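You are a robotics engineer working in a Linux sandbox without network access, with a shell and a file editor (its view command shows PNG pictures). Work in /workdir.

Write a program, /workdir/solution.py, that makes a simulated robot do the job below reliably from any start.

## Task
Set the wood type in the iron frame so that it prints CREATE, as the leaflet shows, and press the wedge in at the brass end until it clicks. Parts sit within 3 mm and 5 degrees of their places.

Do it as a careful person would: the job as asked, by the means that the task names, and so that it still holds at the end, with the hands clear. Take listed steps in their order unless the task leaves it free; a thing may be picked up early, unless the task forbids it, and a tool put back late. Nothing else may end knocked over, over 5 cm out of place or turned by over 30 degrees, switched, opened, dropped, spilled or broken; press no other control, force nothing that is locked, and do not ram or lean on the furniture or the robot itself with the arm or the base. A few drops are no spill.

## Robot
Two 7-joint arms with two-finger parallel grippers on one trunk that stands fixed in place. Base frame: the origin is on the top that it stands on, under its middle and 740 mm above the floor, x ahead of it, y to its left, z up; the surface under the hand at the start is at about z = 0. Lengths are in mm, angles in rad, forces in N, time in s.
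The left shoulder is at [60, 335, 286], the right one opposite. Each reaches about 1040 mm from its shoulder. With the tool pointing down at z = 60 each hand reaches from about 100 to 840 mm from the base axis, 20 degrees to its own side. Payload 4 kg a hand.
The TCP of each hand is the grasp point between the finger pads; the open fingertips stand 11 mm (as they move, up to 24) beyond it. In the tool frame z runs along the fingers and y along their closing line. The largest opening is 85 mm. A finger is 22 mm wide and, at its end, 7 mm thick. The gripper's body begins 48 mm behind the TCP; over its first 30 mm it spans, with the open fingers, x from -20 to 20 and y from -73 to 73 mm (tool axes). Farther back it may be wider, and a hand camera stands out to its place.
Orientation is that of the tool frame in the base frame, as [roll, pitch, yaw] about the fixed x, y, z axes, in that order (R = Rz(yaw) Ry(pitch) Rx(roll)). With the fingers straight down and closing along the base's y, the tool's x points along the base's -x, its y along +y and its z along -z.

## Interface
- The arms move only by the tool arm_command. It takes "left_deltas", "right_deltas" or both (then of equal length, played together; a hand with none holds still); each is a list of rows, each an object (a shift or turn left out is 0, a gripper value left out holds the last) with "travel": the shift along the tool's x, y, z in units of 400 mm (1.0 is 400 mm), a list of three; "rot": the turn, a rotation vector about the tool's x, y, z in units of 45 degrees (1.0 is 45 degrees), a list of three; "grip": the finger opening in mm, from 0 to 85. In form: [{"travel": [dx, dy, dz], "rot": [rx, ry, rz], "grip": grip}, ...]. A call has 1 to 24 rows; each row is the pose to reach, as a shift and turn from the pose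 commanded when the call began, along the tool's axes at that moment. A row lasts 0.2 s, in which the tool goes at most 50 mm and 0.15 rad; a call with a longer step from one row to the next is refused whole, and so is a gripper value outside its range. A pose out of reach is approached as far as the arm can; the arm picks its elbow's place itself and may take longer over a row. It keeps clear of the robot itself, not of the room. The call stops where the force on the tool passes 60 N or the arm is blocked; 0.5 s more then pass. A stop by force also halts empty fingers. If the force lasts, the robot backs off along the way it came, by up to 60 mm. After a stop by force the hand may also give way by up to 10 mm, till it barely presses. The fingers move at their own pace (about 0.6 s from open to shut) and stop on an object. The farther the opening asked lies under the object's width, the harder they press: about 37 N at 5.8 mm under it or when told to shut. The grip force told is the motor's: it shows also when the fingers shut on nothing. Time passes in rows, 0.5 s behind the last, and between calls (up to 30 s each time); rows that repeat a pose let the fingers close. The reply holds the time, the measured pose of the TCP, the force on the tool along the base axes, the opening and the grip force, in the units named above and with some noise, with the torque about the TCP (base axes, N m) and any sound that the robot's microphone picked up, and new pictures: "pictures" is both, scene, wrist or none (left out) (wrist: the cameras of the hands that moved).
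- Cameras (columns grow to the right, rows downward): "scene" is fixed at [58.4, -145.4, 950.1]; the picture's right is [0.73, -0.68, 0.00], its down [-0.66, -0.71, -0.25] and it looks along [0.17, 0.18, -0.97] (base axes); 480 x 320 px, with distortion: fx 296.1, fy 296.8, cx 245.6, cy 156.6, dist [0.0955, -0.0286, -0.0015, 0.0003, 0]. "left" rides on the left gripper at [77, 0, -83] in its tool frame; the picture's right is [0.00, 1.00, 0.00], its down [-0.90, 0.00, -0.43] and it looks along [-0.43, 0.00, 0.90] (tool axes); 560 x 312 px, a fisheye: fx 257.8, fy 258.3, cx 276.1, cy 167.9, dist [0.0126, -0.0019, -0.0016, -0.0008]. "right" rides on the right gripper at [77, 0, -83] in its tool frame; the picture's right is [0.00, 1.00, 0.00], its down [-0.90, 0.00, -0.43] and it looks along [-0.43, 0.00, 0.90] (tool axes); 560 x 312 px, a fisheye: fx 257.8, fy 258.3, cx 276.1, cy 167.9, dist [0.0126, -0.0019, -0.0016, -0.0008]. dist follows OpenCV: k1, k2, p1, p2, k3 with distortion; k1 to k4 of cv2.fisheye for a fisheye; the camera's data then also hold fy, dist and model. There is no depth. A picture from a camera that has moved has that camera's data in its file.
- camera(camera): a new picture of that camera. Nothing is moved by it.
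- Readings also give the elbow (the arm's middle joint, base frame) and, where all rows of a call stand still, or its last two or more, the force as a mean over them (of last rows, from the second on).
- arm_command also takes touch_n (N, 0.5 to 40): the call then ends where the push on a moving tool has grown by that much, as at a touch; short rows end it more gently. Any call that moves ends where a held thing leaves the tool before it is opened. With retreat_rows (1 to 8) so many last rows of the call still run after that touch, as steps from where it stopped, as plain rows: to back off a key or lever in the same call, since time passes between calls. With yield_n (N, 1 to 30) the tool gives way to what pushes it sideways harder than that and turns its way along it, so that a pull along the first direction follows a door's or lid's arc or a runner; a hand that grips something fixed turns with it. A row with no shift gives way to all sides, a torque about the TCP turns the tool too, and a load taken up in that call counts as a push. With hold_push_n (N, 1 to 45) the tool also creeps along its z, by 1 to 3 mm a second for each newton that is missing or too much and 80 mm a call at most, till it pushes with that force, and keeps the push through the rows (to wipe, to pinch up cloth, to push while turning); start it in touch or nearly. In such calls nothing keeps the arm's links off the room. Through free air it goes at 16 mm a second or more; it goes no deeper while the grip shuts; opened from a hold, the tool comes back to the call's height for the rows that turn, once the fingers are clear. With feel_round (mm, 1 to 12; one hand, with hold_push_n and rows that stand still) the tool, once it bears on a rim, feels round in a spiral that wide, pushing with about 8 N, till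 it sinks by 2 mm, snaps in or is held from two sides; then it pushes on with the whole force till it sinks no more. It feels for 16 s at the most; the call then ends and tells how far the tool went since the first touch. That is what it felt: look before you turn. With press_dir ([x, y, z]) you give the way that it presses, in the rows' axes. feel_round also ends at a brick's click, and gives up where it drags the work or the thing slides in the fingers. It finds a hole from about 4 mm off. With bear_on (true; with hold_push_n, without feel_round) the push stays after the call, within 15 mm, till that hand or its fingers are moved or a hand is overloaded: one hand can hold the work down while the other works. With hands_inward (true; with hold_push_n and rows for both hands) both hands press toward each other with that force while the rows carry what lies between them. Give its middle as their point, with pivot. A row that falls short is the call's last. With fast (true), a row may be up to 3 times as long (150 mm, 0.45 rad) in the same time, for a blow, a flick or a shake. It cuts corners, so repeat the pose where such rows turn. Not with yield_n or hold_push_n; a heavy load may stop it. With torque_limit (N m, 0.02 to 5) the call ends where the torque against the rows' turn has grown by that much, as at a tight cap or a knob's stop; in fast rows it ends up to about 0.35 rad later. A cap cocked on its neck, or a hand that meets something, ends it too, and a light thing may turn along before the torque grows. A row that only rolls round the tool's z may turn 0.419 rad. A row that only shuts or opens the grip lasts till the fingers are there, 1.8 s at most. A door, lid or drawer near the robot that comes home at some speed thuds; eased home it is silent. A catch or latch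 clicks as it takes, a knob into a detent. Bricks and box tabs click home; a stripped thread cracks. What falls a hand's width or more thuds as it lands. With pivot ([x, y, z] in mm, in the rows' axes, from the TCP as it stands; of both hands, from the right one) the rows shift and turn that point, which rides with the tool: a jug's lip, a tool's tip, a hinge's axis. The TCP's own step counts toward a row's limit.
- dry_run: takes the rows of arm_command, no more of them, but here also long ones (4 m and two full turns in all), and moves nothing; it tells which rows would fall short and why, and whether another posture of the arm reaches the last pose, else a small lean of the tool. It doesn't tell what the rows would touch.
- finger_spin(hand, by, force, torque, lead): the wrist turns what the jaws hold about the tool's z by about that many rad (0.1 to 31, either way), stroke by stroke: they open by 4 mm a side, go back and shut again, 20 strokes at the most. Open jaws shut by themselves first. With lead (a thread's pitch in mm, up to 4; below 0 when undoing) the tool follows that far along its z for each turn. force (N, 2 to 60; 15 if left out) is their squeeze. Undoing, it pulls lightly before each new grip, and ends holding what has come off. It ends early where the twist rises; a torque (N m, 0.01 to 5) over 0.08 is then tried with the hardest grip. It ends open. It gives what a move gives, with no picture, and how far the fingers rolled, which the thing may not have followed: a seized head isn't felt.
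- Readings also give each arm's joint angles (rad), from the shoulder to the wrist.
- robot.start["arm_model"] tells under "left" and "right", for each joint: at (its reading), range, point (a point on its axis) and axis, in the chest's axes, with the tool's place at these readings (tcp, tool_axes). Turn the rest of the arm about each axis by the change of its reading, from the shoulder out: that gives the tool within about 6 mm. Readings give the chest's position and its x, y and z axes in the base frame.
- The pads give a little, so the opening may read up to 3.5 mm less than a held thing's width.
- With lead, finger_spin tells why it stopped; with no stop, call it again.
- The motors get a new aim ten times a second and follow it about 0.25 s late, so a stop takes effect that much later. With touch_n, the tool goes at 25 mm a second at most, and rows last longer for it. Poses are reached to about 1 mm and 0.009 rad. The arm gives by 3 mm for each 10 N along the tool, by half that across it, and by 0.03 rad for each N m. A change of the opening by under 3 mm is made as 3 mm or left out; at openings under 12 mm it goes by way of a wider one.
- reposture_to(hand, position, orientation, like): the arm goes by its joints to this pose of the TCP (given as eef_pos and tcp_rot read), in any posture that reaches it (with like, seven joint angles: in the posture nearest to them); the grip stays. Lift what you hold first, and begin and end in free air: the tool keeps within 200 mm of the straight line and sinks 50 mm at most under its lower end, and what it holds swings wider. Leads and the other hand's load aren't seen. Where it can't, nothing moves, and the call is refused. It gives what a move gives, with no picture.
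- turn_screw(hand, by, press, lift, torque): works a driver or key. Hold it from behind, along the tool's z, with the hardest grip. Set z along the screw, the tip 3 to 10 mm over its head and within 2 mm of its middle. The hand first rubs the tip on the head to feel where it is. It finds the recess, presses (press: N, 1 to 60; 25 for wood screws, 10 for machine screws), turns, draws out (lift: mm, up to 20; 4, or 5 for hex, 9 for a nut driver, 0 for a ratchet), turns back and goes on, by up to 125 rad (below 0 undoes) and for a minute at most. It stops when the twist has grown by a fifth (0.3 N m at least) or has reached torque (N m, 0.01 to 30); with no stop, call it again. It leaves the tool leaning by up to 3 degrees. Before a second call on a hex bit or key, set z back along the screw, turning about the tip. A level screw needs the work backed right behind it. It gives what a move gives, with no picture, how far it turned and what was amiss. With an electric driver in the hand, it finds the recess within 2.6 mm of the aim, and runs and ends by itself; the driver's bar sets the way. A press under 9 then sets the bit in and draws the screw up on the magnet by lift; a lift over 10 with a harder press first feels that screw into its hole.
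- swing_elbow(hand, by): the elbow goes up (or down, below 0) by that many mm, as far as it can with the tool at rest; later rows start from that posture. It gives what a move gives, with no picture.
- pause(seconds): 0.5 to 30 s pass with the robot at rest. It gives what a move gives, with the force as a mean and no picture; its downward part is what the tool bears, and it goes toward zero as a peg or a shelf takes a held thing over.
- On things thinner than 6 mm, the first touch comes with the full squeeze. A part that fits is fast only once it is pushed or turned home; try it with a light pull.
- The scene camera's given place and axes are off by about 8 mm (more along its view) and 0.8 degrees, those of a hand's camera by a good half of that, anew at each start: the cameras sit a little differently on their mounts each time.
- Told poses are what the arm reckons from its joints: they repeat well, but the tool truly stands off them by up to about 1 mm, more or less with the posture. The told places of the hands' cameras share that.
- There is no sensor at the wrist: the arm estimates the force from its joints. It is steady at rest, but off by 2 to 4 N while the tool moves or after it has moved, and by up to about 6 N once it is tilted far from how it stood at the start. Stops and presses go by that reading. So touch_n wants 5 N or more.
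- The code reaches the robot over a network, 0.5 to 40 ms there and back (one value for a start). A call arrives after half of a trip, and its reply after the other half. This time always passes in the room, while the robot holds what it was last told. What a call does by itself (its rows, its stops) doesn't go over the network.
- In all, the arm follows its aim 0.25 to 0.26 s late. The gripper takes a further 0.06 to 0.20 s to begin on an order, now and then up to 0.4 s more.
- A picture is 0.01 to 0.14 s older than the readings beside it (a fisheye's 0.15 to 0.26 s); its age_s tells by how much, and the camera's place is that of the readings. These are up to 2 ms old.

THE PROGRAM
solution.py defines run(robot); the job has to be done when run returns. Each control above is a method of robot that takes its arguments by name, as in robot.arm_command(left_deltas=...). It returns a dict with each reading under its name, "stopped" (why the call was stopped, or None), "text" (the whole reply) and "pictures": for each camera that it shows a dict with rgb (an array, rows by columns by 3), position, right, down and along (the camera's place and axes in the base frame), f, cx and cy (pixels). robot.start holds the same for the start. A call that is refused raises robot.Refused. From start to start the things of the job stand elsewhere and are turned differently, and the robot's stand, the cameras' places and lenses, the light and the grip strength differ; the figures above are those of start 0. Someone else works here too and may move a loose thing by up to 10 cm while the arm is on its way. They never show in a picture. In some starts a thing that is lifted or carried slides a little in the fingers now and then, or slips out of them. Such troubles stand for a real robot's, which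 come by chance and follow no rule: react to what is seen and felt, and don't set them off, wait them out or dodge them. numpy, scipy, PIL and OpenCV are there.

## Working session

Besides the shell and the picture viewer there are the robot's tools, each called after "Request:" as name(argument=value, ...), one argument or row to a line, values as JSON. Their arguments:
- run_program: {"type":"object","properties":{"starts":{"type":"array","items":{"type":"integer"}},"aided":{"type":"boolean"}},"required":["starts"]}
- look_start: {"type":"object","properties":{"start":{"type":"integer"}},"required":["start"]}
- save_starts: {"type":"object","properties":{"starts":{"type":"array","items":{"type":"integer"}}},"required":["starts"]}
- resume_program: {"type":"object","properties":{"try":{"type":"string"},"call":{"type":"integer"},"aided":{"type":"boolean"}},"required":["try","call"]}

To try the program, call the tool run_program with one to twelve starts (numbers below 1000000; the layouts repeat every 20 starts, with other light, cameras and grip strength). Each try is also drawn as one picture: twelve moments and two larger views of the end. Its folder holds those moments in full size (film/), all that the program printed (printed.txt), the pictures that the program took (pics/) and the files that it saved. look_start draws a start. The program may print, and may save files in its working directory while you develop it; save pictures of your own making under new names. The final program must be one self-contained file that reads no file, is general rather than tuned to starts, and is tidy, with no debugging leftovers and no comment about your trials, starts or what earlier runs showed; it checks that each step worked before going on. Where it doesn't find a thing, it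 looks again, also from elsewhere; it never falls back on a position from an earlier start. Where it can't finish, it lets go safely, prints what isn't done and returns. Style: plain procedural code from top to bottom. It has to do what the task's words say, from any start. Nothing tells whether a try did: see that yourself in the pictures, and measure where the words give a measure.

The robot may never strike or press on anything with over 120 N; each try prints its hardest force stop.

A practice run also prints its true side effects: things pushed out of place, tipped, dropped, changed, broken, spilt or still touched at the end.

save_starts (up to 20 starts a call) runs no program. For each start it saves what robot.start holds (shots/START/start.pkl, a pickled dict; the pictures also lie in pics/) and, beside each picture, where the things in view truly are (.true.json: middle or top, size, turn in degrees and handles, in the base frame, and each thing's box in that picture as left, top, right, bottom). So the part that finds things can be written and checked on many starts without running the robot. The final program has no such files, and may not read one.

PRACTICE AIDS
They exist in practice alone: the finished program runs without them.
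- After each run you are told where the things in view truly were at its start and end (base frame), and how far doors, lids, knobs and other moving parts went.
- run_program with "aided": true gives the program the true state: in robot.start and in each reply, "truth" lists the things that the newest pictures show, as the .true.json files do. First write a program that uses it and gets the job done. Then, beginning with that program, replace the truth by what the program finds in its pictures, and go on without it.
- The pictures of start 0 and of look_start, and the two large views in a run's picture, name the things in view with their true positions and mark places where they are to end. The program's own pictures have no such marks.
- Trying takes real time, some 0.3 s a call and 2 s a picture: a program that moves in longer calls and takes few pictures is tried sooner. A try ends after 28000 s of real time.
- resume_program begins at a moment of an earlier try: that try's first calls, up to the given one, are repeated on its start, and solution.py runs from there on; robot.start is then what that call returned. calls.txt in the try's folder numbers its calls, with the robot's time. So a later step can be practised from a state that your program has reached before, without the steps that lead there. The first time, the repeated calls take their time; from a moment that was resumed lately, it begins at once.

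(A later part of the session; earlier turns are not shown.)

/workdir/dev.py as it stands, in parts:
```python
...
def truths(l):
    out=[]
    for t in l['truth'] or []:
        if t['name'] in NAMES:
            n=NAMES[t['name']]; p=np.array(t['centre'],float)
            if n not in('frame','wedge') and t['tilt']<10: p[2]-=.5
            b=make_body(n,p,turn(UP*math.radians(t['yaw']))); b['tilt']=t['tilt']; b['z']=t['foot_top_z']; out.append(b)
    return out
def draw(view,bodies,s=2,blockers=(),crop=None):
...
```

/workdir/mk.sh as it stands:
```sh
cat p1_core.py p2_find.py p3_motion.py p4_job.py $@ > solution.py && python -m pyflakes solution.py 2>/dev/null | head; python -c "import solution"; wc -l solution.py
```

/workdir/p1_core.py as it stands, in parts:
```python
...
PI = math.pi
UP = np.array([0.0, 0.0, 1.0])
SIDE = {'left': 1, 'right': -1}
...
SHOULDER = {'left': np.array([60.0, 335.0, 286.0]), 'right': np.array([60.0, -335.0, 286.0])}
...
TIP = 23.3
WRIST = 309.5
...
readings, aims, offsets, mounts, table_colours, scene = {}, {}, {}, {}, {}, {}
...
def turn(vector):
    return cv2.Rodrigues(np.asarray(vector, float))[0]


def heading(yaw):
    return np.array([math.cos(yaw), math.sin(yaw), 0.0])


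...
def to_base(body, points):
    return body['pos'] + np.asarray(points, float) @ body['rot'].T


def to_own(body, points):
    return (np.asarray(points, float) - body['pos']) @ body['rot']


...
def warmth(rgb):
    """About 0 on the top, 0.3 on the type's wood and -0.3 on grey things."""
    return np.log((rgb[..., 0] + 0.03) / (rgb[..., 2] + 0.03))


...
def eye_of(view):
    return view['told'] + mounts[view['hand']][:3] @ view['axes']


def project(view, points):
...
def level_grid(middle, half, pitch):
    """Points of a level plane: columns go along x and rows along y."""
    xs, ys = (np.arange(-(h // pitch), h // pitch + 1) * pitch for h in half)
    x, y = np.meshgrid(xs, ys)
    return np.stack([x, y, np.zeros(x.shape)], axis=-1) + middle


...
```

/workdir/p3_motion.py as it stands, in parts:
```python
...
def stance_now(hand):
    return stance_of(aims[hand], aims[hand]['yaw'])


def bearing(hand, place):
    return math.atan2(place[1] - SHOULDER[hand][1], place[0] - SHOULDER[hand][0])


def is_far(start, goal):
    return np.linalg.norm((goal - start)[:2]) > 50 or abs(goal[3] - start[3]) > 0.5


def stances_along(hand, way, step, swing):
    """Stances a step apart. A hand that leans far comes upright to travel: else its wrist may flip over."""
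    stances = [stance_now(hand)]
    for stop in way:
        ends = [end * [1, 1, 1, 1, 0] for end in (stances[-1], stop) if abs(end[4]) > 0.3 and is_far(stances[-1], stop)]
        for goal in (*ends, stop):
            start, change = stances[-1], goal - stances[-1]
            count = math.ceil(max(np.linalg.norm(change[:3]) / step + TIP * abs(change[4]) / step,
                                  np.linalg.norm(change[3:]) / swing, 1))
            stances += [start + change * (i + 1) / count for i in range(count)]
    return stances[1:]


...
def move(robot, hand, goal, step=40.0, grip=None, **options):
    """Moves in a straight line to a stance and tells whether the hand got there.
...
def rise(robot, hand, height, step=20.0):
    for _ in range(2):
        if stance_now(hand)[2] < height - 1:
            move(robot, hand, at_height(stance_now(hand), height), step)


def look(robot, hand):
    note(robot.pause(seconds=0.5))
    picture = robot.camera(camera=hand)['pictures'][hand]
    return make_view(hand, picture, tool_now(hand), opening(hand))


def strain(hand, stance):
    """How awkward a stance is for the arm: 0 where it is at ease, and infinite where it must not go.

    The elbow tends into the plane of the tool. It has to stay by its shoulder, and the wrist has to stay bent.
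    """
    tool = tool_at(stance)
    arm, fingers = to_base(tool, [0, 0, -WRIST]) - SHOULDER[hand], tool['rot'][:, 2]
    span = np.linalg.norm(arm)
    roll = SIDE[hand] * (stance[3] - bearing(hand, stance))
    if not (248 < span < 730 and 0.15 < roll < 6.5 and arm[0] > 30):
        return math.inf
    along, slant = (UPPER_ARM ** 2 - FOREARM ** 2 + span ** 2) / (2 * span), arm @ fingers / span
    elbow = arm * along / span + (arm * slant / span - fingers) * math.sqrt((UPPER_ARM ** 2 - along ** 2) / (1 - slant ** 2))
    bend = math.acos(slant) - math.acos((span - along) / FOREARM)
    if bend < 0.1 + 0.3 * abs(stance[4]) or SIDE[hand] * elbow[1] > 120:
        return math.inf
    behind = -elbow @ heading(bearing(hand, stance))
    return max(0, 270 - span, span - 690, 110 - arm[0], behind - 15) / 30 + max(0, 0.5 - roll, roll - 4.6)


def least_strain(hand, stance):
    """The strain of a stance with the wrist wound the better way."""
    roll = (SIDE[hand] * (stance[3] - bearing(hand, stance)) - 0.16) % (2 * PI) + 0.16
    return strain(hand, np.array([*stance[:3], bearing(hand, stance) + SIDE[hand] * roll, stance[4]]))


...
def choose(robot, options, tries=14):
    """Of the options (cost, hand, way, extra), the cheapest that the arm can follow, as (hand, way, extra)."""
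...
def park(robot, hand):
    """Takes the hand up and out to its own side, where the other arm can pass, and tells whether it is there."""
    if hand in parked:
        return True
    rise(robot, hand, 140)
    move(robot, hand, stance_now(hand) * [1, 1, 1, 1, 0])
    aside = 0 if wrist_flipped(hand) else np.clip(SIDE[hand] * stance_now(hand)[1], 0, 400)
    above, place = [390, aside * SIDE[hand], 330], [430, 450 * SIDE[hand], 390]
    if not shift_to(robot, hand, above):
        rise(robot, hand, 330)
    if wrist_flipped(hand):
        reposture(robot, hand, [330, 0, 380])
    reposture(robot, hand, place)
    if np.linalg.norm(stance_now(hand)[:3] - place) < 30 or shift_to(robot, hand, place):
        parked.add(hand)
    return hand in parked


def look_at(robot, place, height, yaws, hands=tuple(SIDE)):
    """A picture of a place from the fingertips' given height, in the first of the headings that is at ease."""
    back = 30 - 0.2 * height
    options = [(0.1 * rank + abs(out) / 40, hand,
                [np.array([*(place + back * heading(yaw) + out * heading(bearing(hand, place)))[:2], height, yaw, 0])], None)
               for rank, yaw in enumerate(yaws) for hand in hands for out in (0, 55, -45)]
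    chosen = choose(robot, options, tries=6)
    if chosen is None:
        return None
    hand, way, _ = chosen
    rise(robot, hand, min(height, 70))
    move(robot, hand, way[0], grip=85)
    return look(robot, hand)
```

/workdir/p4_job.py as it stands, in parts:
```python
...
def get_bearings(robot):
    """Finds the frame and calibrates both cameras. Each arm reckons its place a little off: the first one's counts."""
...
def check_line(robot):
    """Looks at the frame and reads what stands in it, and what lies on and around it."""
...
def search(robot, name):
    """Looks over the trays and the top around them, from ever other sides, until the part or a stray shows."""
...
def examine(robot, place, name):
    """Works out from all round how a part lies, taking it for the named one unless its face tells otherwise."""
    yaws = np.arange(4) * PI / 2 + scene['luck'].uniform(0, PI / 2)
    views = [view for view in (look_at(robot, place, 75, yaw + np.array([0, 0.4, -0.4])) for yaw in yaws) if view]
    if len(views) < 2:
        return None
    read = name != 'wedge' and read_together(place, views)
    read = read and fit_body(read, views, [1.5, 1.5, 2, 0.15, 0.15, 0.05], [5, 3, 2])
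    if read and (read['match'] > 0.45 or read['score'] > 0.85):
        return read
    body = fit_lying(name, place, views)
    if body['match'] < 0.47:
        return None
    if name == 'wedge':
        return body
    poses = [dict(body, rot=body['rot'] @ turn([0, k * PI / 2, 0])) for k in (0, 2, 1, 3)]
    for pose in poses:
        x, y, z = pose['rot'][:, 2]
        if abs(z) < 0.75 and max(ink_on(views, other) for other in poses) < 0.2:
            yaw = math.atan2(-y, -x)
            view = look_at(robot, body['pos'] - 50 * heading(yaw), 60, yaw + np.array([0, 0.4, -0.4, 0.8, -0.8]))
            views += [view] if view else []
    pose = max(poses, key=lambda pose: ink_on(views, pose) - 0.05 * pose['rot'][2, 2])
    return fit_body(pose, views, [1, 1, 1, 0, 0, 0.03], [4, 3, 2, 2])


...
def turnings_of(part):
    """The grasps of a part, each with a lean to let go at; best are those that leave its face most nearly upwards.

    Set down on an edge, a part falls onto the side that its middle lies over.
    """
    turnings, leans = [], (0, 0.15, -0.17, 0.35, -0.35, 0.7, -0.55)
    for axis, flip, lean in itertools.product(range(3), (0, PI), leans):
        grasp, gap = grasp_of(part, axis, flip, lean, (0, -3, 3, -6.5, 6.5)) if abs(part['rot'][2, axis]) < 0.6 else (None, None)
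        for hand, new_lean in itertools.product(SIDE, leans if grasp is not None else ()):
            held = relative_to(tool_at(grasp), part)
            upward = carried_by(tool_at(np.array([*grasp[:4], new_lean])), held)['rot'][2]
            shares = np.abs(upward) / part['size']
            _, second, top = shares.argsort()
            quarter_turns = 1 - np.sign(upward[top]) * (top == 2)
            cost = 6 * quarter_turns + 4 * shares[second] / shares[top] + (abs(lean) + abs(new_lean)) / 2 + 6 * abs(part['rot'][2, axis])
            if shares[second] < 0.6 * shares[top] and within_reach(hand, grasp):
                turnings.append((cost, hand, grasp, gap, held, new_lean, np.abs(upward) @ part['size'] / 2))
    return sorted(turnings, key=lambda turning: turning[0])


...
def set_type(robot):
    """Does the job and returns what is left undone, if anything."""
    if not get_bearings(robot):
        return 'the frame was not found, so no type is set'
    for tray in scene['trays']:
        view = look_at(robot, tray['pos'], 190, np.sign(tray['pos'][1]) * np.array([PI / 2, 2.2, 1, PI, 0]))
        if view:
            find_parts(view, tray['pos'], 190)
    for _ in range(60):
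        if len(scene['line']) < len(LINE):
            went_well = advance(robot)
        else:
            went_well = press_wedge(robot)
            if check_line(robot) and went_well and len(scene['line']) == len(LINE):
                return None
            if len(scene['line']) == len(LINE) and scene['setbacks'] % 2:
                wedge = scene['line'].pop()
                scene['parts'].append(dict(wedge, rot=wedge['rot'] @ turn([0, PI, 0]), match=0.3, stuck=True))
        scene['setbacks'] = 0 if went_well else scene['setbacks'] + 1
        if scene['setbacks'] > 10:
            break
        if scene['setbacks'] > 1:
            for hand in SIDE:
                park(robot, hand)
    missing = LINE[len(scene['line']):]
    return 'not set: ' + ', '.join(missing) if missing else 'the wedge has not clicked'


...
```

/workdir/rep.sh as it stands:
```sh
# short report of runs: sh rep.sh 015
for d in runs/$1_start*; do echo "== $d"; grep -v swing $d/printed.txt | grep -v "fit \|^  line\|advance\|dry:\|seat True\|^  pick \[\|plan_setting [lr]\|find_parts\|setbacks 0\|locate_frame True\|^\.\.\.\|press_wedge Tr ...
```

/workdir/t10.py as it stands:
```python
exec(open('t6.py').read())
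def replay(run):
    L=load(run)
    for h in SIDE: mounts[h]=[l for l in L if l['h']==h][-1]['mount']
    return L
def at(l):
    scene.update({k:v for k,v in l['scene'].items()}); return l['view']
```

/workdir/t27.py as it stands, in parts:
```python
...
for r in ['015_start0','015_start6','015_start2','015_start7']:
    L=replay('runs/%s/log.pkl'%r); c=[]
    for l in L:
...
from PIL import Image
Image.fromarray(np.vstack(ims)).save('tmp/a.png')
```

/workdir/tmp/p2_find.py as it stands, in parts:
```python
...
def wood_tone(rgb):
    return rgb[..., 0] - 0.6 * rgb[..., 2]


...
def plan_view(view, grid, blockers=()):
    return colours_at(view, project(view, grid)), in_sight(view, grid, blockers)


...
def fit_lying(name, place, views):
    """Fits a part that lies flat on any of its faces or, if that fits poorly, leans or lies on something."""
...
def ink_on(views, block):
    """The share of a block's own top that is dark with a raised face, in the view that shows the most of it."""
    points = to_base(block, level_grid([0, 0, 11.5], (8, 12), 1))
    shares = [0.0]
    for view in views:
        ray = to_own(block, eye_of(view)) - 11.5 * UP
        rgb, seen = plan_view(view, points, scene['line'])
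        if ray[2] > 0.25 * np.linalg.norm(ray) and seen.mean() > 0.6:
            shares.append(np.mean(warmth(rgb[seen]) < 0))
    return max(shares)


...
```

```bash
cd /workdir && sh rep.sh 017 200 64 | cut -c1-190
```

```text
== runs/017_start10
  calibrate frame(320.2 20.4 9.0 -166° m0.92 s0.88)
  calibrate frame(320.2 19.5 9.0 -166° m0.94 s0.88)
DROP T trayrim [77.9 68.5] [('letter t block', [300.0, -41.0, 12.0], -57.0, 180)]
STEP #221 T pic 32 setbacks 1
  examine T(298.5 -40.0 12.0 -57° up[-0.0, 0.0, -1.0] m0.74)
     truth letter t block [300.0, -41.0, 12.0] -57.0 tilt 180
  plan_moving right [297.2 -38.   12.7  -1.    0.7] -> [ 290.7 -128.7   18.7   -2.1   -0.6] gap 39
  examine T(292.4 -122.7 18.1 -123° up[1.0, 0.0, -0.0] m0.81) face[-0.5 -0.8 -0. ]
     truth letter t block [293.0, -124.0, 18.0] -160.0 tilt 90
  plan_moving left [ 293.1 -121.6   16.     1.    -0.6] -> [ 288.6 -190.8   17.8    0.5    0.7] gap 48
DROP E rim [-41.   34.2] [('letter e block', [407.0, -16.0, 11.0], -123.0, 90), ('letter e block', [293.0, 13.0, 20.0], -166.0, 0)]
STEP #426 E pic 54 setbacks 1
  examine E(407.0 -14.8 10.8 -131° up[1.0, 0.0, -0.0] m0.74) face[-0.7 -0.8 -0. ]
     truth letter e block [407.0, -16.0, 11.0] -123.0 tilt 90
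  plan_moving left [405.3 -16.7  15.1   0.9  -0.6] -> [ 292.8 -128.4   23.3    0.5    0.7] gap 48
DROP flower line [41.3 -9.1] [('flower block', [274.0, 20.0, 43.0], 168.0, 0)]
STEP #549 R pic 69 setbacks 1
  examine E(397.0 39.4 19.2 -165° m0.41 s0.92)
     truth letter e block [398.0, 39.0, 20.0] -166.0 tilt 0
  plan_moving right [397.   39.4  21.5  -2.9   0. ] -> [310.  110.   13.5   0.5   0. ] gap 48
STEP #606 R pic 76 setbacks 2
  examine T(373.2 35.3 19.3 -166° m0.59 s0.93)
     truth letter t block [374.0, 35.0, 20.0] -165.0 tilt 0
  plan_moving right [373.7  35.5  21.5  -2.9  -0.2] -> [389.6 130.3  13.5  -0.5  -0.2] gap 48
STEP #665 R pic 83 setbacks 3
  examine A(346.9 29.0 19.2 -165° up[0.01, -0.05, 1.0] m0.65 s0.93)
     truth letter a block [348.0, 28.0, 20.0] -165.0 tilt 0
  plan_moving right [346.9  29.   21.5  -2.9   0. ] -> [230.   90.   13.5   0.5   0. ] gap 48
STEP #726 R pic 90 setbacks 4
  examine flower(316.2 27.8 42.3 4° m0.71 s0.92)
     truth letter e block [322.0, 22.0, 20.0] -165.0 tilt 0
  plan_moving right [316.2  28.2  39.8  -1.5   0.1] -> [ 290.3 -130.2   14.    -3.7    0.1] gap 36
STEP #784 R pic 97 setbacks 5
  examine E(321.5 22.3 19.3 -165° m0.62 s0.93)
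     truth letter e block [322.0, 22.0, 20.0] -165.0 tilt 0
  plan_moving right [321.5  22.3  21.5   0.3   0. ] -> [330.  250.   19.5  -1.6   0. ] gap 48
STEP #844 R pic 104 setbacks 6
  examine R(293.1 15.1 19.4 -164° m0.83 s0.95)
     truth letter r block [294.0, 14.0, 20.0] -165.0 tilt 0
  examine wedge(350.6 -190.5 16.5 100° m0.74)
     truth red wedge [352.0, -191.0, 16.0] -80.0 tilt 0
    >#1099 press_wedge r None snap [406.0, 44.9, 53.0] [-5.7, -5.8, 24.7] 25
    SHORT #1100 rise right [405.9  45.8  70.   -2.9  -0. ] [404.3  45.   56.3  -2.9   0. ] [ 1.1  0.7  0.4  1.6 -0.4  0.9 -0.3] [203.1, -82.1, 593.9]
CREATE is set and the wedge has clicked.
pictures 134 cpu 136 widest elbow {'left': 386.0, 'right': 362.1}
== runs/017_start3
  calibrate frame(288.7 11.1 9.0 -75° m0.91 s0.81)
  calibrate frame(288.2 12.8 9.0 -75° m0.95 s0.81)
DROP A block [-260.     3.9] [('letter a block', [255.0, 185.0, 17.0], 89.0, 180)]
STEP #221 A pic 29 setbacks 1
  search None
  examine A(256.1 183.7 17.8 -91° up[-0.0, 0.0, -1.0] m0.82)
     truth letter a block [255.0, 185.0, 17.0] 89.0 tilt 180
  plan_moving left [258.  183.7  20.1  -0.    0.7] -> [370.8  88.6  21.1   2.1  -0.6] gap 43
  examine A(373.9 83.5 15.9 -151° up[0.0, 1.0, -0.0] m0.81) face[-0.5  0.9 -0. ]
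     truth letter a block [372.0, 86.0, 16.0] -150.0 tilt 90
  plan_moving right [374.6  82.3  13.8  -1.1  -0.6] -> [371.4  89.2  13.1  -3.7   0.7] gap 43
DROP T line [62.2 -2.5] [('letter t block', [285.0, -22.0, 44.0], 162.0, 90)]
STEP #418 R pic 52 setbacks 1
  examine None
     truth letter e block [296.0, -15.0, 20.0] -75.0 tilt 0
STEP #457 R pic 57 setbacks 2
  examine A(290.0 7.2 19.6 -75° m0.62 s0.89)
     truth letter a block [289.0, 9.0, 20.0] -75.0 tilt 0
  plan_moving right [290.    7.2  21.5  -1.3   0. ] -> [370.   50.   13.5  -1.6   0. ] gap 48
STEP #515 A pic 64 setbacks 3
  examine A(371.5 50.6 10.9 -90° m0.86 s0.97)
     truth letter a block [371.0, 52.0, 12.0] -90.0 tilt 0
  examine T(232.1 -78.9 12.4 166° up[1.0, 0.0, -0.0] m0.81) face[-1.   0.2 -0. ]
     truth letter t block [230.0, -77.0, 12.0] 70.0 tilt 90
  plan_moving left [232.9 -79.1  10.1  -0.2  -0.3] -> [208.6 -50.8  13.2   0.5   0.7] gap 48
DROP flower line [45.9 -2.3] [('flower block', [297.0, -36.0, 43.0], -93.0, 0)]
STEP #736 R pic 89 setbacks 1
  examine R(281.2 36.3 38.7 13° up[-1.0, -0.03, 0.0] m0.54) face[-0.2  1.   0. ]
     truth letter a block [280.0, 42.0, 20.0] -75.0 tilt 0
  plan_moving right [281.5  35.   36.6  -1.4  -0.6] -> [411.4  89.2  12.3  -3.7   0.7] gap 48
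  plan_moving left [267.8  88.4  21.5   3.4   0. ] -> [210.  -30.   13.5   3.1   0. ] gap 38
    >#808 pick l the force on the tool changed by as much as was as  [268.8, 86.7, 53.7] [1.0, 0.5, 3.8] 
  pick None
STEP #822 R pic 100 setbacks 1
  examine A(281.1 40.3 18.9 -75° m0.41 s0.95)
     truth letter a block [280.0, 42.0, 20.0] -75.0 tilt 0
  plan_moving right [281.1  40.3  21.5   0.3   0. ] -> [210.  -30.   13.5  -2.6   0. ] gap 43
    >#854 pick r the force on the tool changed by as much as was as  [280.8, 40.8, 53.0] [0.7, -0.7, 1.3] 
  pick None
STEP #878 R pic 107 setbacks 2
  examine T(274.9 65.4 19.2 -76° up[0.1, 0.01, 1.0] m0.41 s0.95)
     truth letter t block [274.0, 67.0, 20.0] -75.0 tilt 0
  plan_moving right [274.9  65.4  21.5   0.2   0. ] -> [210.  -30.   13.5  -0.5   0. ] gap 40
    >#911 pick r the force on the tool changed by as much as was as  [273.9, 67.7, 53.7] [0.0, -1.2, 1.6] 
  pick None
STEP #927 R pic 114 setbacks 3
  examine E(287.6 16.5 19.4 -75° up[0.01, -0.05, 1.0] m0.42 s0.92)
     truth letter e block [287.0, 18.0, 20.0] -75.0 tilt 0
  plan_moving right [287.1  18.7  23.4  -1.3   0.1] -> [208.  -28.9  15.4  -0.5   0.1] gap 48
STEP #986 R pic 121 setbacks 4
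  examine T(275.4 64.9 19.2 -75° m0.60 s0.93)
     truth letter t block [274.0, 67.0, 20.0] -75.0 tilt 0
  plan_moving right [275.5  64.5  21.5  -1.3   0.1] -> [390.4  10.   13.5   0.    0.1] gap 48
STEP #1043 R pic 128 setbacks 5
  examine E(269.5 87.9 19.8 -75° m0.60 s0.95)
     truth letter e block [269.0, 90.0, 20.0] -75.0 tilt 0
  plan_moving right [269.5  87.9  21.5   0.3   0. ] -> [230.  230.   19.5  -1.6   0. ] gap 38
STEP #1105 R pic 135 setbacks 6
  examine R(294.3 -6.9 19.3 -75° m0.75 s0.93)
     truth letter r block [293.0, -5.0, 20.0] -75.0 tilt 0
  plan_setting None
  plan_moving right [231.7 230.7  14.   -0.    0. ] -> [230.  230.   14.   -2.1   0. ] gap 48
STEP #1194 E pic 145 setbacks 1
  examine E(230.7 230.6 16.3 60° m0.89 s0.95)
== runs/017_start5
  calibrate frame(306.4 49.5 9.0 138° m0.96 s0.79)
  calibrate frame(306.6 48.5 9.0 138° m0.94 s0.79)
  pick None
STEP #149 R pic 23 setbacks 1
  examine R(408.2 289.1 16.9 -106° m0.93 s0.95)
     truth letter r block [409.0, 288.0, 17.0] -106.0 tilt 0
DROP R rim [-65.   25.7] [('letter r block', [324.0, -50.0, 16.0], 146.0, 90)]
STEP #199 R pic 30 setbacks 2
  examine R(323.4 -48.4 16.0 -34° up[-0.0, 1.0, -0.0] m0.72) face[-0.6 -0.8 -0. ]
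     truth letter r block [324.0, -50.0, 16.0] 146.0 tilt 90
  plan_moving left [324.1 -47.3  13.9   1.   -0.6] -> [248.6 -29.2  13.1  -0.5   0.7] gap 42
DROP flower block [ 266.2 -254.5] [('flower block', [164.0, 423.0, 12.0], -80.0, 1)]
STEP #431 flower pic 57 setbacks 1
  search None
  examine None
     truth flower block [163.0, 420.0, 12.0] -81.0 tilt 0
STEP #487 flower pic 63 setbacks 2
  examine None
     truth flower block [163.0, 420.0, 12.0] -81.0 tilt 0
STEP #500 flower pic 64 setbacks 3
  examine None
     truth flower block [163.0, 420.0, 12.0] -81.0 tilt 0
STEP #513 flower pic 65 setbacks 4
  search None
  examine None
     truth flower block [163.0, 420.0, 12.0] -81.0 tilt 0
STEP #567 flower pic 71 setbacks 5
  search None
  examine None
     truth flower block [163.0, 420.0, 12.0] -81.0 tilt 0
STEP #621 flower pic 77 setbacks 6
  search None
  examine None
     truth flower block [163.0, 420.0, 12.0] -81.0 tilt 0
STEP #675 flower pic 83 setbacks 7
  search None
  examine None
     truth flower block [163.0, 420.0, 12.0] -81.0 tilt 0
STEP #729 flower pic 89 setbacks 8
  search None
  examine None
     truth flower block [163.0, 420.0, 12.0] -81.0 tilt 0
STEP #784 flower pic 95 setbacks 9
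  search None
  examine None
     truth flower block [163.0, 420.0, 12.0] -81.0 tilt 0
STEP #839 flower pic 101 setbacks 10
  search None
  examine None
     truth flower block [163.0, 420.0, 12.0] -81.0 tilt 0
Not done: not set: flower, wedge.
pictures 107 cpu 110 widest elbow {'left': 397.0, 'right': 359.2}
== runs/017_start9
  calibrate frame(252.7 10.7 9.0 -180° m0.93 s0.91)
  calibrate frame(253.0 9.6 9.0 -180° m0.86 s0.91)
DROP E block [  6.8 342.6] [('letter e block', [229.0, 296.0, 17.0], 3.0, 0), ('letter e block', [211.0, -436.0, 13.0], 34.0, 92)]
STEP #184 E pic 26 setbacks 1
  examine E(228.4 296.2 16.4 3° m0.80 s0.94)
     truth letter e block [229.0, 296.0, 17.0] 3.0 tilt 0
DROP T rim [-68.7  33.4] [('letter t block', [336.0, -75.0, 12.0], -149.0, 180)]
STEP #314 T pic 39 setbacks 1
  examine T(335.6 -75.4 12.5 31° up[-0.0, 0.0, -1.0] m0.84)
     truth letter t block [336.0, -75.0, 12.0] -149.0 tilt 180
  plan_moving left [336.7 -74.8  10.3   0.5  -0.6] -> [329.2 -71.4  12.8   1.    0.7] gap 48
  examine T(332.7 -63.2 13.3 -120° up[-0.0, 0.0, -1.0] m0.63)
     truth letter t block [333.0, -63.0, 12.0] -122.0 tilt 90
  plan_moving left [333.4 -62.1  11.1   1.1  -0.6] -> [329.2 -71.4  12.8   1.    0.7] gap 48
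  pick None
STEP #487 T pic 60 setbacks 1
  examine T(235.0 -63.9 10.6 62° m0.75 s0.96)
     truth letter t block [235.0, -64.0, 12.0] 62.0 tilt 0
  examine E(211.2 -436.3 11.0 94° up[-1.0, 0.0, 0.0] m0.81) face[-0.1  1.   0. ]
     truth letter e block [212.0, -435.0, 11.0] 92.0 tilt 90
  plan_moving None
STEP #655 E pic 72 setbacks 1
  examine E(211.3 -436.5 11.2 93° up[-1.0, 0.0, 0.0] m0.79) face[-0.1  1.   0. ]
     truth letter e block [212.0, -435.0, 11.0] 92.0 tilt 90
  plan_moving None
STEP #752 E pic 77 setbacks 2
  examine E(211.2 -436.2 11.1 93° up[-1.0, 0.0, 0.0] m0.78) face[-0.1  1.   0. ]
     truth letter e block [212.0, -435.0, 11.0] 92.0 tilt 90
  plan_moving None
STEP #847 E pic 82 setbacks 3
  search None
  examine E(211.1 -436.0 10.9 93° up[-1.0, 0.0, 0.0] m0.86) face[-0.1  1.   0. ]
     truth letter e block [212.0, -435.0, 11.0] 92.0 tilt 90
  plan_moving None
STEP #1015 E pic 98 setbacks 4
  search None
  examine E(211.2 -436.1 11.2 94° up[-1.0, 0.0, 0.0] m0.75) face[-0.1  1.   0. ]
     truth letter e block [212.0, -435.0, 11.0] 92.0 tilt 90
  plan_moving None
STEP #1203 E pic 114 setbacks 5
  search None
  examine E(211.0 -435.9 10.7 93° up[-1.0, 0.0, 0.0] m0.80) face[-0.1  1.   0. ]
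     truth letter e block [212.0, -435.0, 11.0] 92.0 tilt 90
  plan_moving None
STEP #1366 E pic 130 setbacks 6
  search None
  examine E(211.1 -436.0 11.2 93° up[-1.0, 0.0, 0.0] m0.80) face[-0.1  1.   0. ]
     truth letter e block [212.0, -435.0, 11.0] 92.0 tilt 90
  plan_moving None
STEP #1530 E pic 146 setbacks 7
  search None
  examine E(211.0 -436.2 10.6 93° up[-1.0, 0.0, 0.0] m0.76) face[-0.1  1.   0. ]
     truth letter e block [212.0, -435.0, 11.0] 92.0 tilt 90
  plan_moving None
STEP #1698 E pic 162 setbacks 8
  search None
  examine E(211.0 -436.1 10.7 93° up[-1.0, 0.0, 0.0] m0.80) face[-0.1  1.   0. ]
     truth letter e block [212.0, -435.0, 11.0] 92.0 tilt 90
  plan_moving None
STEP #1861 E pic 178 setbacks 9
  search None
  examine E(211.1 -435.9 10.9 93° up[-1.0, 0.0, 0.0] m0.79) face[-0.1  1.   0. ]
     truth letter e block [212.0, -435.0, 11.0] 92.0 tilt 90
  plan_moving None
```

```bash
cd /workdir && sed -n '/STEP #314/,/STEP #487/p' runs/017_start9/printed.txt | grep -v swing | cut -c1-200; cat > t29.py <<'E'
exec(open('t10.py').read())
L=replay('runs/%s/log.pkl'%sys.argv[1]); ims=[]
for i in range(int(sys.argv[2]),int(sys.argv[3])):
    l=L[i]; p=np.array(list(map(float,sys.argv[4:7]))); print(i,l['tag'],l['pose'][0])
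    im=draw(l['view'],[],s=3); u,v=project(l['view'],p)*3
    ims.append(cv2.getRectSubPix(im,(300,300),(float(u),float(v))))
ims+=[ims[0]*0]*(-len(ims)%4)
from PIL import Image
Image.fromarray(np.vstack([np.hstack(ims[i:i+4]) for i in range(0,len(ims),4)])).save('tmp/a.png')
E
python t29.py 017_start9 46 58 333 -63 12
```

```text
STEP #314 T pic 39 setbacks 1
    dry: l row 6 (row 6: joint 7 at its end (1 is at the shoulder); short by 1.0 mm and 0.75 rad; another posture of the 
  examine T(335.6 -75.4 12.5 31° up[-0.0, 0.0, -1.0] m0.84)
     truth letter t block [336.0, -75.0, 12.0] -149.0 tilt 180
  plan_moving left [336.7 -74.8  10.3   0.5  -0.6] -> [329.2 -71.4  12.8   1.    0.7] gap 48
     fit pick T [ 0.1 -0.1] -0.3° m0.94
  pick [336.8 -74.6  10.3   0.5  -0.6]
  find_parts stray(335.1 -61.7 10.5 0°)
     fit check_line frame [-0.2 -0.3] 0.0° m0.81
  line C+0 R+0 E-1 A-1
  find_parts stray(336.7 -62.5 10.5 0°)
  advance True
STEP #394 T pic 48 setbacks 0
  examine T(332.7 -63.2 13.3 -120° up[-0.0, 0.0, -1.0] m0.63)
     truth letter t block [333.0, -63.0, 12.0] -122.0 tilt 90
  plan_moving left [333.4 -62.1  11.1   1.1  -0.6] -> [329.2 -71.4  12.8   1.    0.7] gap 48
     fit pick T [0.2 0.2] 0.6° m0.69
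  pick [333.1 -62.1  11.1   1.1  -0.6]
  find_parts T(330.6 -68.2 10.5 60° s0.95)
     fit check_line frame [ 0.2 -0.1] -0.1° m0.86
  line C+0 R+0 E-1 A-1
  find_parts T(330.3 -68.1 10.5 60° s0.96)
  advance True
STEP #460 T pic 57 setbacks 0
  plan_setting right [329.6 -69.4   8.   -2.1   0. ] -> [274.3  11.1  16.    0.   -0. ] gap 48
     fit pick T [0.7 0.2] -0.1° m0.88
  pick None
  find_parts T(235.6 -64.4 10.5 60° s0.97)
     fit check_line frame [-0.1  0.7] -0.2° m0.83
  line C+0 R+0 E+0 A-0
  find_parts T(234.3 -65.5 10.5 60° s0.97)
  advance False
STEP #487 T pic 60 setbacks 1
46 look_at/look_again/advance [329.1 -70.9 173. ]
47 look_at/check_line/advance [252.6  18.9 133.3]
48 look_at/<genexpr>/examine [351.8 -61.7  98.6]
49 look_at/<genexpr>/examine [336.3 -47.2  98.6]
50 look_at/<genexpr>/examine [322.1 -62.6  98.5]
51 look_at/<genexpr>/examine [336.58 -78.11  98.1 ]
52 look_at/examine/advance [348.58 -35.61  83.4 ]
53 look_at/examine/advance [315.9 -88.4  83.6]
54 pick/pick/advance [327.5 -72.2  80.5]
55 look_at/look_again/advance [328.6 -71.7 173.3]
56 look_at/check_line/advance [252.2  18.2 132.9]
57 pick/pick/advance [329.98 -70.21  84.  ]
```

View /workdir/tmp/a.png

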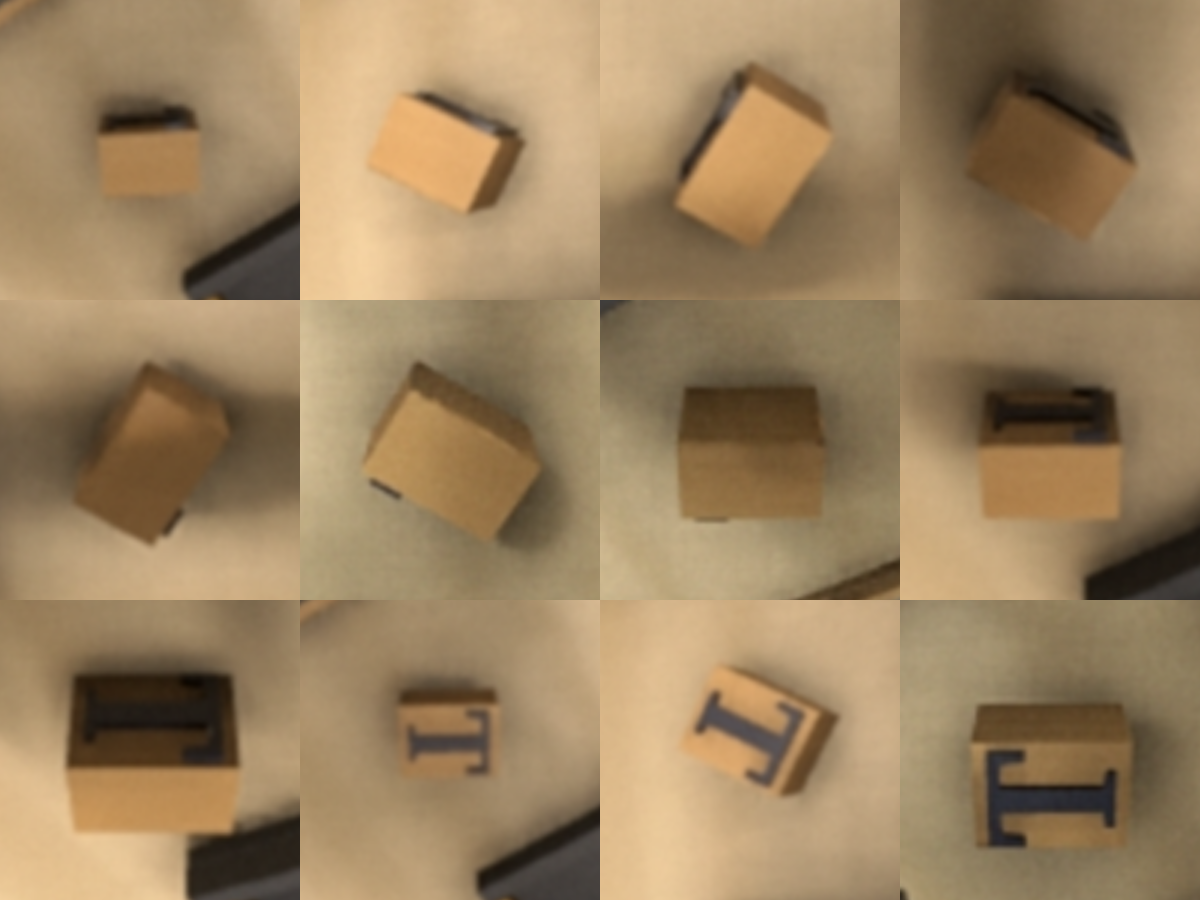

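```bash
cd /workdir && cat > t30.py <<'E'
exec(open('t10.py').read())
def ink2(views, block, k):
    points = to_base(block, level_grid([0, 0, 11.5], (8, 12), 1))
    shares = [0.0]
    for view in views:
        ray = to_own(block, eye_of(view)) - 11.5 * UP
        rgb, seen = plan_view(view, points, scene['line'])
        if ray[2] > 0.25 * np.linalg.norm(ray) and seen.mean() > 0.6:
            w=warmth(rgb[seen]); t=wood_tone(rgb[seen])
            shares.append([np.mean(w<0),np.mean(w<0.12),np.mean(w<np.percentile(w,90)-.2),np.mean(t<.55*np.percentile(t,90))][k])
    return max(shares)
for r in sys.argv[1:]:
    L=replay(r+'/log.pkl'); i=0
    while i<len(L):
        if 'examine' not in L[i]['tag']: i+=1; continue
        j=i
        while j<len(L) and 'examine' in L[j]['tag']: j+=1
        at(L[i]); V=[l['view'] for l in L[i:j]]; c=np.mean([l['pose'][0] for l in L[i:min(j,i+4)]],axis=0)
        T=[t for t in truths(L[i]) if t['name']!='frame']; t=min(T,key=lambda t:np.linalg.norm((t['pos']-c)[:2]),default=None)
        if t and t['tilt']>20 and t['name']!='wedge' and len(V)>2 and np.linalg.norm((t['pos']-c)[:2])<30:
            b=fit_lying(t['name'],t['pos'],V[:4])
            if b['match']>.4:
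                P=[dict(b, rot=b['rot'] @ turn([0, k * PI / 2, 0])) for k in (0, 2, 1, 3)]
                print(r[5:],i,len(V),t['name'],t['tilt'],'m%.2f'%b['match'],*[np.sort([ink2(V,p,k) for p in P])[::-1][:2] for k in range(4)],flush=True)
        i=j
E
ls -d runs/01[3467]_start* runs/015_start8 | xargs -P 2 -I{} sh -c 'python t30.py {} > tmp/t30_$(basename {}).txt 2>&1'; cat tmp/t30_*
```

```text
013_start5 23 6 C 90 m0.78 [0.42 0.  ] [0.72 0.  ] [0.64 0.05] [0.68 0.  ]
013_start5 43 5 C 90 m0.84 [0.36 0.  ] [0.68 0.  ] [0.58 0.07] [0.67 0.  ]
013_start5 51 6 C 90 m0.84 [0.46 0.  ] [0.72 0.  ] [0.56 0.08] [0.72 0.  ]
013_start5 60 6 C 180 m0.74 [0. 0.] [0. 0.] [0.07 0.  ] [0. 0.]
013_start5 69 6 C 90 m0.81 [0.3 0. ] [0.54 0.  ] [0.48 0.08] [0.63 0.  ]
013_start5 78 6 C 180 m0.72 [0. 0.] [0. 0.] [0.01 0.  ] [0. 0.]
013_start5 87 5 C 90 m0.81 [0.25 0.  ] [0.49 0.  ] [0.4  0.08] [0.47 0.  ]
014_start12 22 6 E 90 m0.69 [0.08 0.  ] [1. 1.] [0. 0.] [0. 0.]
014_start12 49 4 flower 90 m0.84 [0.52 0.01] [0.62 0.07] [0.62 0.2 ] [0.56 0.07]
014_start12 56 4 E 90 m0.78 [0.3 0. ] [0.82 0.  ] [0.19 0.08] [0.22 0.  ]
014_start12 63 6 E 90 m0.69 [0.09 0.  ] [0.5 0. ] [0.64 0.1 ] [0.55 0.  ]
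014_start3 21 6 A 90 m0.75 [0.12 0.  ] [0.37 0.  ] [0.52 0.  ] [0.64 0.  ]
014_start3 33 6 A 90 m0.72 [0.22 0.  ] [0.47 0.  ] [0.6 0. ] [0.63 0.  ]
014_start3 42 5 C 90 m0.74 [0.04 0.  ] [0.22 0.  ] [0.37 0.  ] [0.52 0.  ]
014_start5 44 4 T 90 m0.74 [0.39 0.  ] [0.6 0. ] [0.5 0. ] [0.51 0.  ]
015_start8 20 6 C 180 m0.72 [0. 0.] [0. 0.] [0.01 0.  ] [0. 0.]
015_start8 29 6 C 90 m0.78 [0.18 0.  ] [0.29 0.  ] [0.5 0. ] [0.48 0.  ]
016_start10 35 5 T 90 m0.69 [0.39 0.  ] [0.59 0.  ] [0.57 0.  ] [0.66 0.  ]
016_start10 43 4 T 90 m0.81 [0.24 0.  ] [0.62 0.  ] [0.68 0.  ] [0.36 0.  ]
016_start10 50 4 T 90 m0.79 [0.45 0.  ] [0.81 0.  ] [0.42 0.01] [0.35 0.  ]
016_start3 30 6 A 180 m0.65 [0. 0.] [0. 0.] [0. 0.] [0. 0.]
016_start3 39 6 A 90 m0.68 [0.3 0. ] [0.47 0.  ] [0.58 0.  ] [0.62 0.  ]
016_start3 48 4 A 90 m0.70 [0.67 0.  ] [0.92 0.  ] [0.27 0.  ] [0.1 0. ]
016_start3 55 4 A 90 m0.85 [0.5 0. ] [0.84 0.  ] [0.41 0.  ] [0.22 0.  ]
016_start3 67 4 A 90 m0.83 [0.42 0.  ] [0.84 0.  ] [0.3 0. ] [0.19 0.  ]
016_start3 79 4 A 90 m0.74 [0. 0.] [0. 0.] [0. 0.] [0. 0.]
016_start3 91 4 A 90 m0.70 [0. 0.] [0. 0.] [0. 0.] [0. 0.]
016_start3 98 4 A 90 m0.73 [0. 0.] [0. 0.] [0. 0.] [0. 0.]
016_start3 108 4 A 90 m0.74 [0.36 0.  ] [0.76 0.  ] [0.3 0. ] [0.24 0.  ]
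016_start5 26 5 R 90 m0.67 [0.62 0.  ] [0.88 0.  ] [0.44 0.  ] [0.61 0.  ]
016_start5 60 4 flower 90 m0.84 [0.65 0.16] [0.73 0.27] [0.71 0.26] [0.66 0.12]
016_start5 67 5 flower 90 m0.76 [0.49 0.  ] [0.56 0.  ] [0.59 0.  ] [0.55 0.  ]
016_start5 75 4 flower 90 m0.78 [0.66 0.11] [0.74 0.21] [0.7  0.25] [0.66 0.04]
016_start5 82 5 flower 90 m0.77 [0.55 0.  ] [0.64 0.  ] [0.66 0.  ] [0.63 0.  ]
016_start5 90 5 flower 90 m0.79 [0.44 0.  ] [0.52 0.  ] [0.56 0.04] [0.58 0.  ]
016_start5 98 4 flower 90 m0.78 [0.59 0.17] [0.7  0.27] [0.63 0.26] [0.62 0.06]
016_start9 45 6 T 180 m0.77 [0. 0.] [0. 0.] [0. 0.] [0. 0.]
016_start9 54 4 T 90 m0.77 [0. 0.] [0. 0.] [0. 0.] [0. 0.]
016_start9 63 6 T 90 m0.76 [0.27 0.  ] [0.43 0.  ] [0.6 0. ] [0.57 0.  ]
016_start9 72 6 T 90 m0.80 [0.22 0.  ] [0.75 0.  ] [0.52 0.05] [0.6 0. ]
016_start9 84 4 T 90 m0.78 [0.55 0.  ] [0.88 0.  ] [0.35 0.06] [0.49 0.  ]
016_start9 120 4 E 90 m0.74 [0. 0.] [0. 0.] [0. 0.] [0. 0.]
016_start9 127 6 E 90 m0.69 [0.45 0.  ] [0.58 0.  ] [0.65 0.  ] [0.68 0.  ]
017_start10 32 6 T 180 m0.73 [0. 0.] [0. 0.] [0.03 0.  ] [0. 0.]
017_start10 41 4 T 90 m0.81 [0.7 0. ] [0.79 0.  ] [0.71 0.03] [0.79 0.  ]
017_start10 54 6 E 90 m0.71 [0.2 0. ] [0.39 0.  ] [0.52 0.02] [0.39 0.  ]
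017_start3 30 6 A 180 m0.71 [0. 0.] [0. 0.] [0. 0.] [0. 0.]
017_start3 39 4 A 90 m0.81 [0.34 0.  ] [0.68 0.  ] [0.68 0.08] [0.65 0.  ]
017_start3 71 6 T 90 m0.78 [0.39 0.  ] [0.59 0.  ] [0.52 0.02] [0.55 0.  ]
017_start5 30 6 R 90 m0.71 [0.38 0.  ] [0.6 0. ] [0.6 0. ] [0.66 0.  ]
017_start9 39 6 T 180 m0.74 [0. 0.] [0. 0.] [0. 0.] [0. 0.]
017_start9 48 6 T 90 m0.75 [0. 0.] [0.13 0.  ] [0.44 0.  ] [0.47 0.  ]
```

```bash
cd /workdir && cat > ed.py <<'E'
import re
def sub(f,a,b):
    s=open(f).read(); assert s.count(a)==1,(f,a,s.count(a)); open(f,'w').write(s.replace(a,b))
def subfn(f,name,new):
    s=open(f).read(); m=re.search(r'^def %s\(.*?(?=^\n\n|\Z)'%name,s,re.S|re.M); assert m,name
    open(f,'w').write(s[:m.start()]+new.strip('\n')+'\n'+s[m.end():])
E
python - <<'E'
from ed import *
sub('p2_find.py',"            shares.append(np.mean(warmth(rgb[seen]) < 0))\n","            warm = warmth(rgb[seen])\n            shares.append(np.mean(warm < np.percentile(warm, 90) - 0.2))\n")
sub('p4_job.py',"for other in poses) < 0.2:","for other in poses) < 0.35:")
sub('p4_job.py',"ink_on(views, pose) - 0.05 *","ink_on(views, pose) - 0.14 *")
sub('p3_motion.py','''def is_far(start, goal):''','''def upright_at(hand, stance):
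    """The stance without its lean, and close by the shoulder raised as far as the folded arm needs."""
    fold = 265 ** 2 - np.sum((stance[:2] - SHOULDER[hand][:2]) ** 2)
    lowest = SHOULDER[hand][2] - WRIST - TIP + math.sqrt(max(fold, 0))
    return np.array([*stance[:2], max(stance[2], lowest), stance[3], 0])


def is_far(start, goal):''')
sub('p3_motion.py',"ends = [end * [1, 1, 1, 1, 0] for end in","ends = [upright_at(hand, end) for end in")
sub('p3_motion.py',"    move(robot, hand, stance_now(hand) * [1, 1, 1, 1, 0])\n","    move(robot, hand, upright_at(hand, stance_now(hand)))\n")
subfn('p3_motion.py','look_at','''
def look_at(robot, place, height, yaws, hands=tuple(SIDE)):
    """A picture of a place from the fingertips' given height, in the first of the headings that is at ease."""
    options = []
    for (rank, yaw), hand, out in itertools.product(enumerate(yaws), hands, (0, 55, -45)):
        x, y, _ = place + (30 - 0.2 * height) * heading(yaw) + out * heading(bearing(hand, place))
        stance = upright_at(hand, np.array([x, y, height, yaw, 0]))
        options.append((0.1 * rank + (abs(out) + stance[2] - height) / 40, hand, [stance], None))
    chosen = choose(robot, options, tries=12)
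    if chosen is None:
        return None
    hand, way, _ = chosen
    rise(robot, hand, min(height, 70))
    move(robot, hand, way[0], grip=85)
    return look(robot, hand)
''')
sub('p3_motion.py',"SIDE[hand] * elbow[1] > 120:","SIDE[hand] * elbow[1] > 160:")
sub('p3_motion.py',"""    return max(0, 270 - span, span - 690, 110 - arm[0], behind - 15) / 30 + max(0, 0.5 - roll, roll - 4.6)""",
"""    excess = max(0, 270 - span, span - 690, 110 - arm[0], behind - 15, SIDE[hand] * elbow[1] - 90)
    return excess / 30 + max(0, 0.5 - roll, roll - 4.6)""")
sub('p4_job.py',"""            cost = 6 * quarter_turns + 4 * shares[second] / shares[top] + (abs(lean) + abs(new_lean)) / 2 + 6 * abs(part['rot'][2, axis])
""","""            cost = 6 * quarter_turns + 4 * shares[second] / shares[top] + (abs(lean) + abs(new_lean)) / 2
            cost += 6 * abs(part['rot'][2, axis]) + 0.6 * (axis != 1) + least_strain(hand, grasp)
""")
E
grep -n "def plan_moving" -A20 p4_job.py | head -5; sh mk.sh shim.py drop.py; grep -n "DROP" runs/017_start5/printed.txt runs/017_start9/printed.txt | cut -c1-80; grep -n "STEP #431\|STEP #655" runs/017_start[59]/printed.txt
```

```text
216:def plan_moving(robot, part):
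217-    """The best way to set a part down flat on a free place, turning its face upwards as far as one grasp can."""
218-    turnings, spots, height, options = turnings_of(part), free_spots(part), carry_height() + 20, []
219-    for cost, hand, grasp, gap, held, lean, half_height in turnings[:10] + [t for t in turnings[10:] if abs(t[5]) < 0.2][:8]:
220-        goals = []
1388 solution.py
runs/017_start5/printed.txt:48:DROP R rim [-65.   25.7] [('letter r block', [324
runs/017_start5/printed.txt:137:DROP flower block [ 266.2 -254.5] [('flower bloc
runs/017_start9/printed.txt:49:DROP E block [  6.8 342.6] [('letter e block', [2
runs/017_start9/printed.txt:96:DROP T rim [-68.7  33.4] [('letter t block', [336
runs/017_start5/printed.txt:141:STEP #431 flower pic 57 setbacks 1
runs/017_start9/printed.txt:248:STEP #655 E pic 72 setbacks 1
```

```bash
cd /workdir && python - <<'E'
from ed import *
sub('p4_job.py',"""    if not get_bearings(robot):
""","""    if not (get_bearings(robot) and check_line(robot)):
""")
E
sh mk.sh shim.py; sed -n 428,433p runs/017_start5/calls.txt
```

```text
1361 solution.py
428 557.8 s dry_run
429 559.8 s arm_command
430 560.8 s pause
431 560.9 s camera
432 561.8 s dry_run
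433 563.3 s arm_command
```

Request:
resume_program(
  try="017_start5",
  call=431,
  aided=true,
)

```text
start 5: the program ran to its end; ended at 942 s after 298 calls; force stops 0; side effects: none; picture: runs/018_start5/film.png
truly, at the start (base frame, mm): iron type frame middle [307.0, 49.0, 9.0], turned 138.0 degrees; letter c block middle [287.0, -153.0, 17.0], turned -92.0 degrees; letter r block middle [351.0, 277.0, 17.0], turned -106.0 degrees; letter e block middle [277.0, 355.0, 17.0], turned -6.0 degrees; letter a block middle [271.0, 284.0, 17.0], turned -92.0 degrees; letter t block middle [364.0, -166.0, 17.0], turned 74.0 degrees; letter e block middle [279.0, -225.0, 17.0], turned -110.0 degrees; flower block middle [359.0, 348.0, 17.0], turned -81.0 degrees; red wedge middle [356.0, -238.0, 16.0], turned -90.0 degrees; wedge tray middle [337.0, -231.0, 6.0], turned -98.0 degrees; word stamp leaflet middle [611.0, 103.0, 133.0], turned -90.0 degrees; letter n block middle [267.0, -294.0, 17.0], turned -89.0 degrees; letter tray middle [339.0, 349.0, 6.0], turned -96.0 degrees; letter k block middle [291.0, 424.0, 17.0], turned -103.0 degrees
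truly, at the end (base frame, mm): iron type frame middle [307.0, 49.0, 9.0], turned 138.0 degrees; letter c block middle [249.0, 101.0, 20.0], turned 138.0 degrees; letter r block middle [268.0, 85.0, 20.0], turned 138.0 degrees; letter e block middle [340.0, 19.0, 20.0], turned 138.0 degrees; letter a block middle [304.0, 52.0, 20.0], turned 138.0 degrees; letter t block middle [323.0, 35.0, 20.0], turned 138.0 degrees; letter e block middle [285.0, 68.0, 20.0], turned 138.0 degrees; flower block middle [356.0, 5.0, 20.0], turned -42.0 degrees; red wedge middle [369.0, -7.0, 19.0], turned -42.0 degrees; letter k block middle [291.0, 424.0, 17.0], turned -103.0 degrees; letter tray middle [339.0, 349.0, 6.0], turned -96.0 degrees; pink t-shirt middle [315.0, 607.0, 22.0], its own corners (two of the hem, then the upper outer ends) [[338.0, 556.0, 3.0], [309.0, 611.0, 2.0], [377.0, 639.0, 1.0], [200.0, 563.0, 2.0]], the middle of its top edge [280.0, 652.0, 2.0], 22% lying open
th red wedge [356.0, -238.0, 16.0] -90.0 tilt 0
  plan_setting right [ 355.  -243.3   14.    -1.6    0. ] -> [371.7  -9.5  16.   -0.7  -0. ] gap 47
     fit pick wedge [ 0.5 -0.3] -0.5° m0.81
  pick [ 355.3 -242.8   14.    -1.6    0. ]
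     fit seat wedge [0.4 0.5] 0.0° m0.55
     fit seat frame [-0.7  0.1] 0.0° m0.97
  seat True
     fit check_line frame [0.4 0.4] 0.1° m0.81
  line C+0 R+0 E+0 A-0 T-1 E-1 f-1 w+0
  advance True
    >#287 press_wedge r None snap [372.4, -10.0, 52.8] [-1.3, -4.2, 24.7] 25
    SHORT #288 rise right [372.4  -9.1  70.   -0.7  -0. ] [371.7  -9.6  58.6  -0.7  -0. ] [ 0.6  0.6 -0.3  1.8  0.3  0.7  1.4] [268.2, -193.0, 624.9]
  press_wedge True
     fit check_line frame [ 0.1 -0.1] 0.0° m0.82
  line C+0 R-0 E+0 A-1 T-1 E-1 f-1 w+0
    swing reposture right None [ 0.9  0.4  0.2  1.3 -0.1  1.5 -0.1] [-0.3  0.2  0.1  1.3 -0.   1.6  1.6] 5.6
    swing park right True [-0.3  0.2  0.1  1.3 -0.   1.6  1.6]
CREATE is set and the wedge has clicked.
pictures 41 cpu 29 widest elbow {'left': 454.0, 'right': 365.0}
..........................................................................................................................................................................................................................................................................................................................................................................................................................................................................................................................................................................................................................................................................................................................................................................................................................................................................................................................................................................................................................................................................................................................................................................................................................................................................................................................................................................................................................................................................................................
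```

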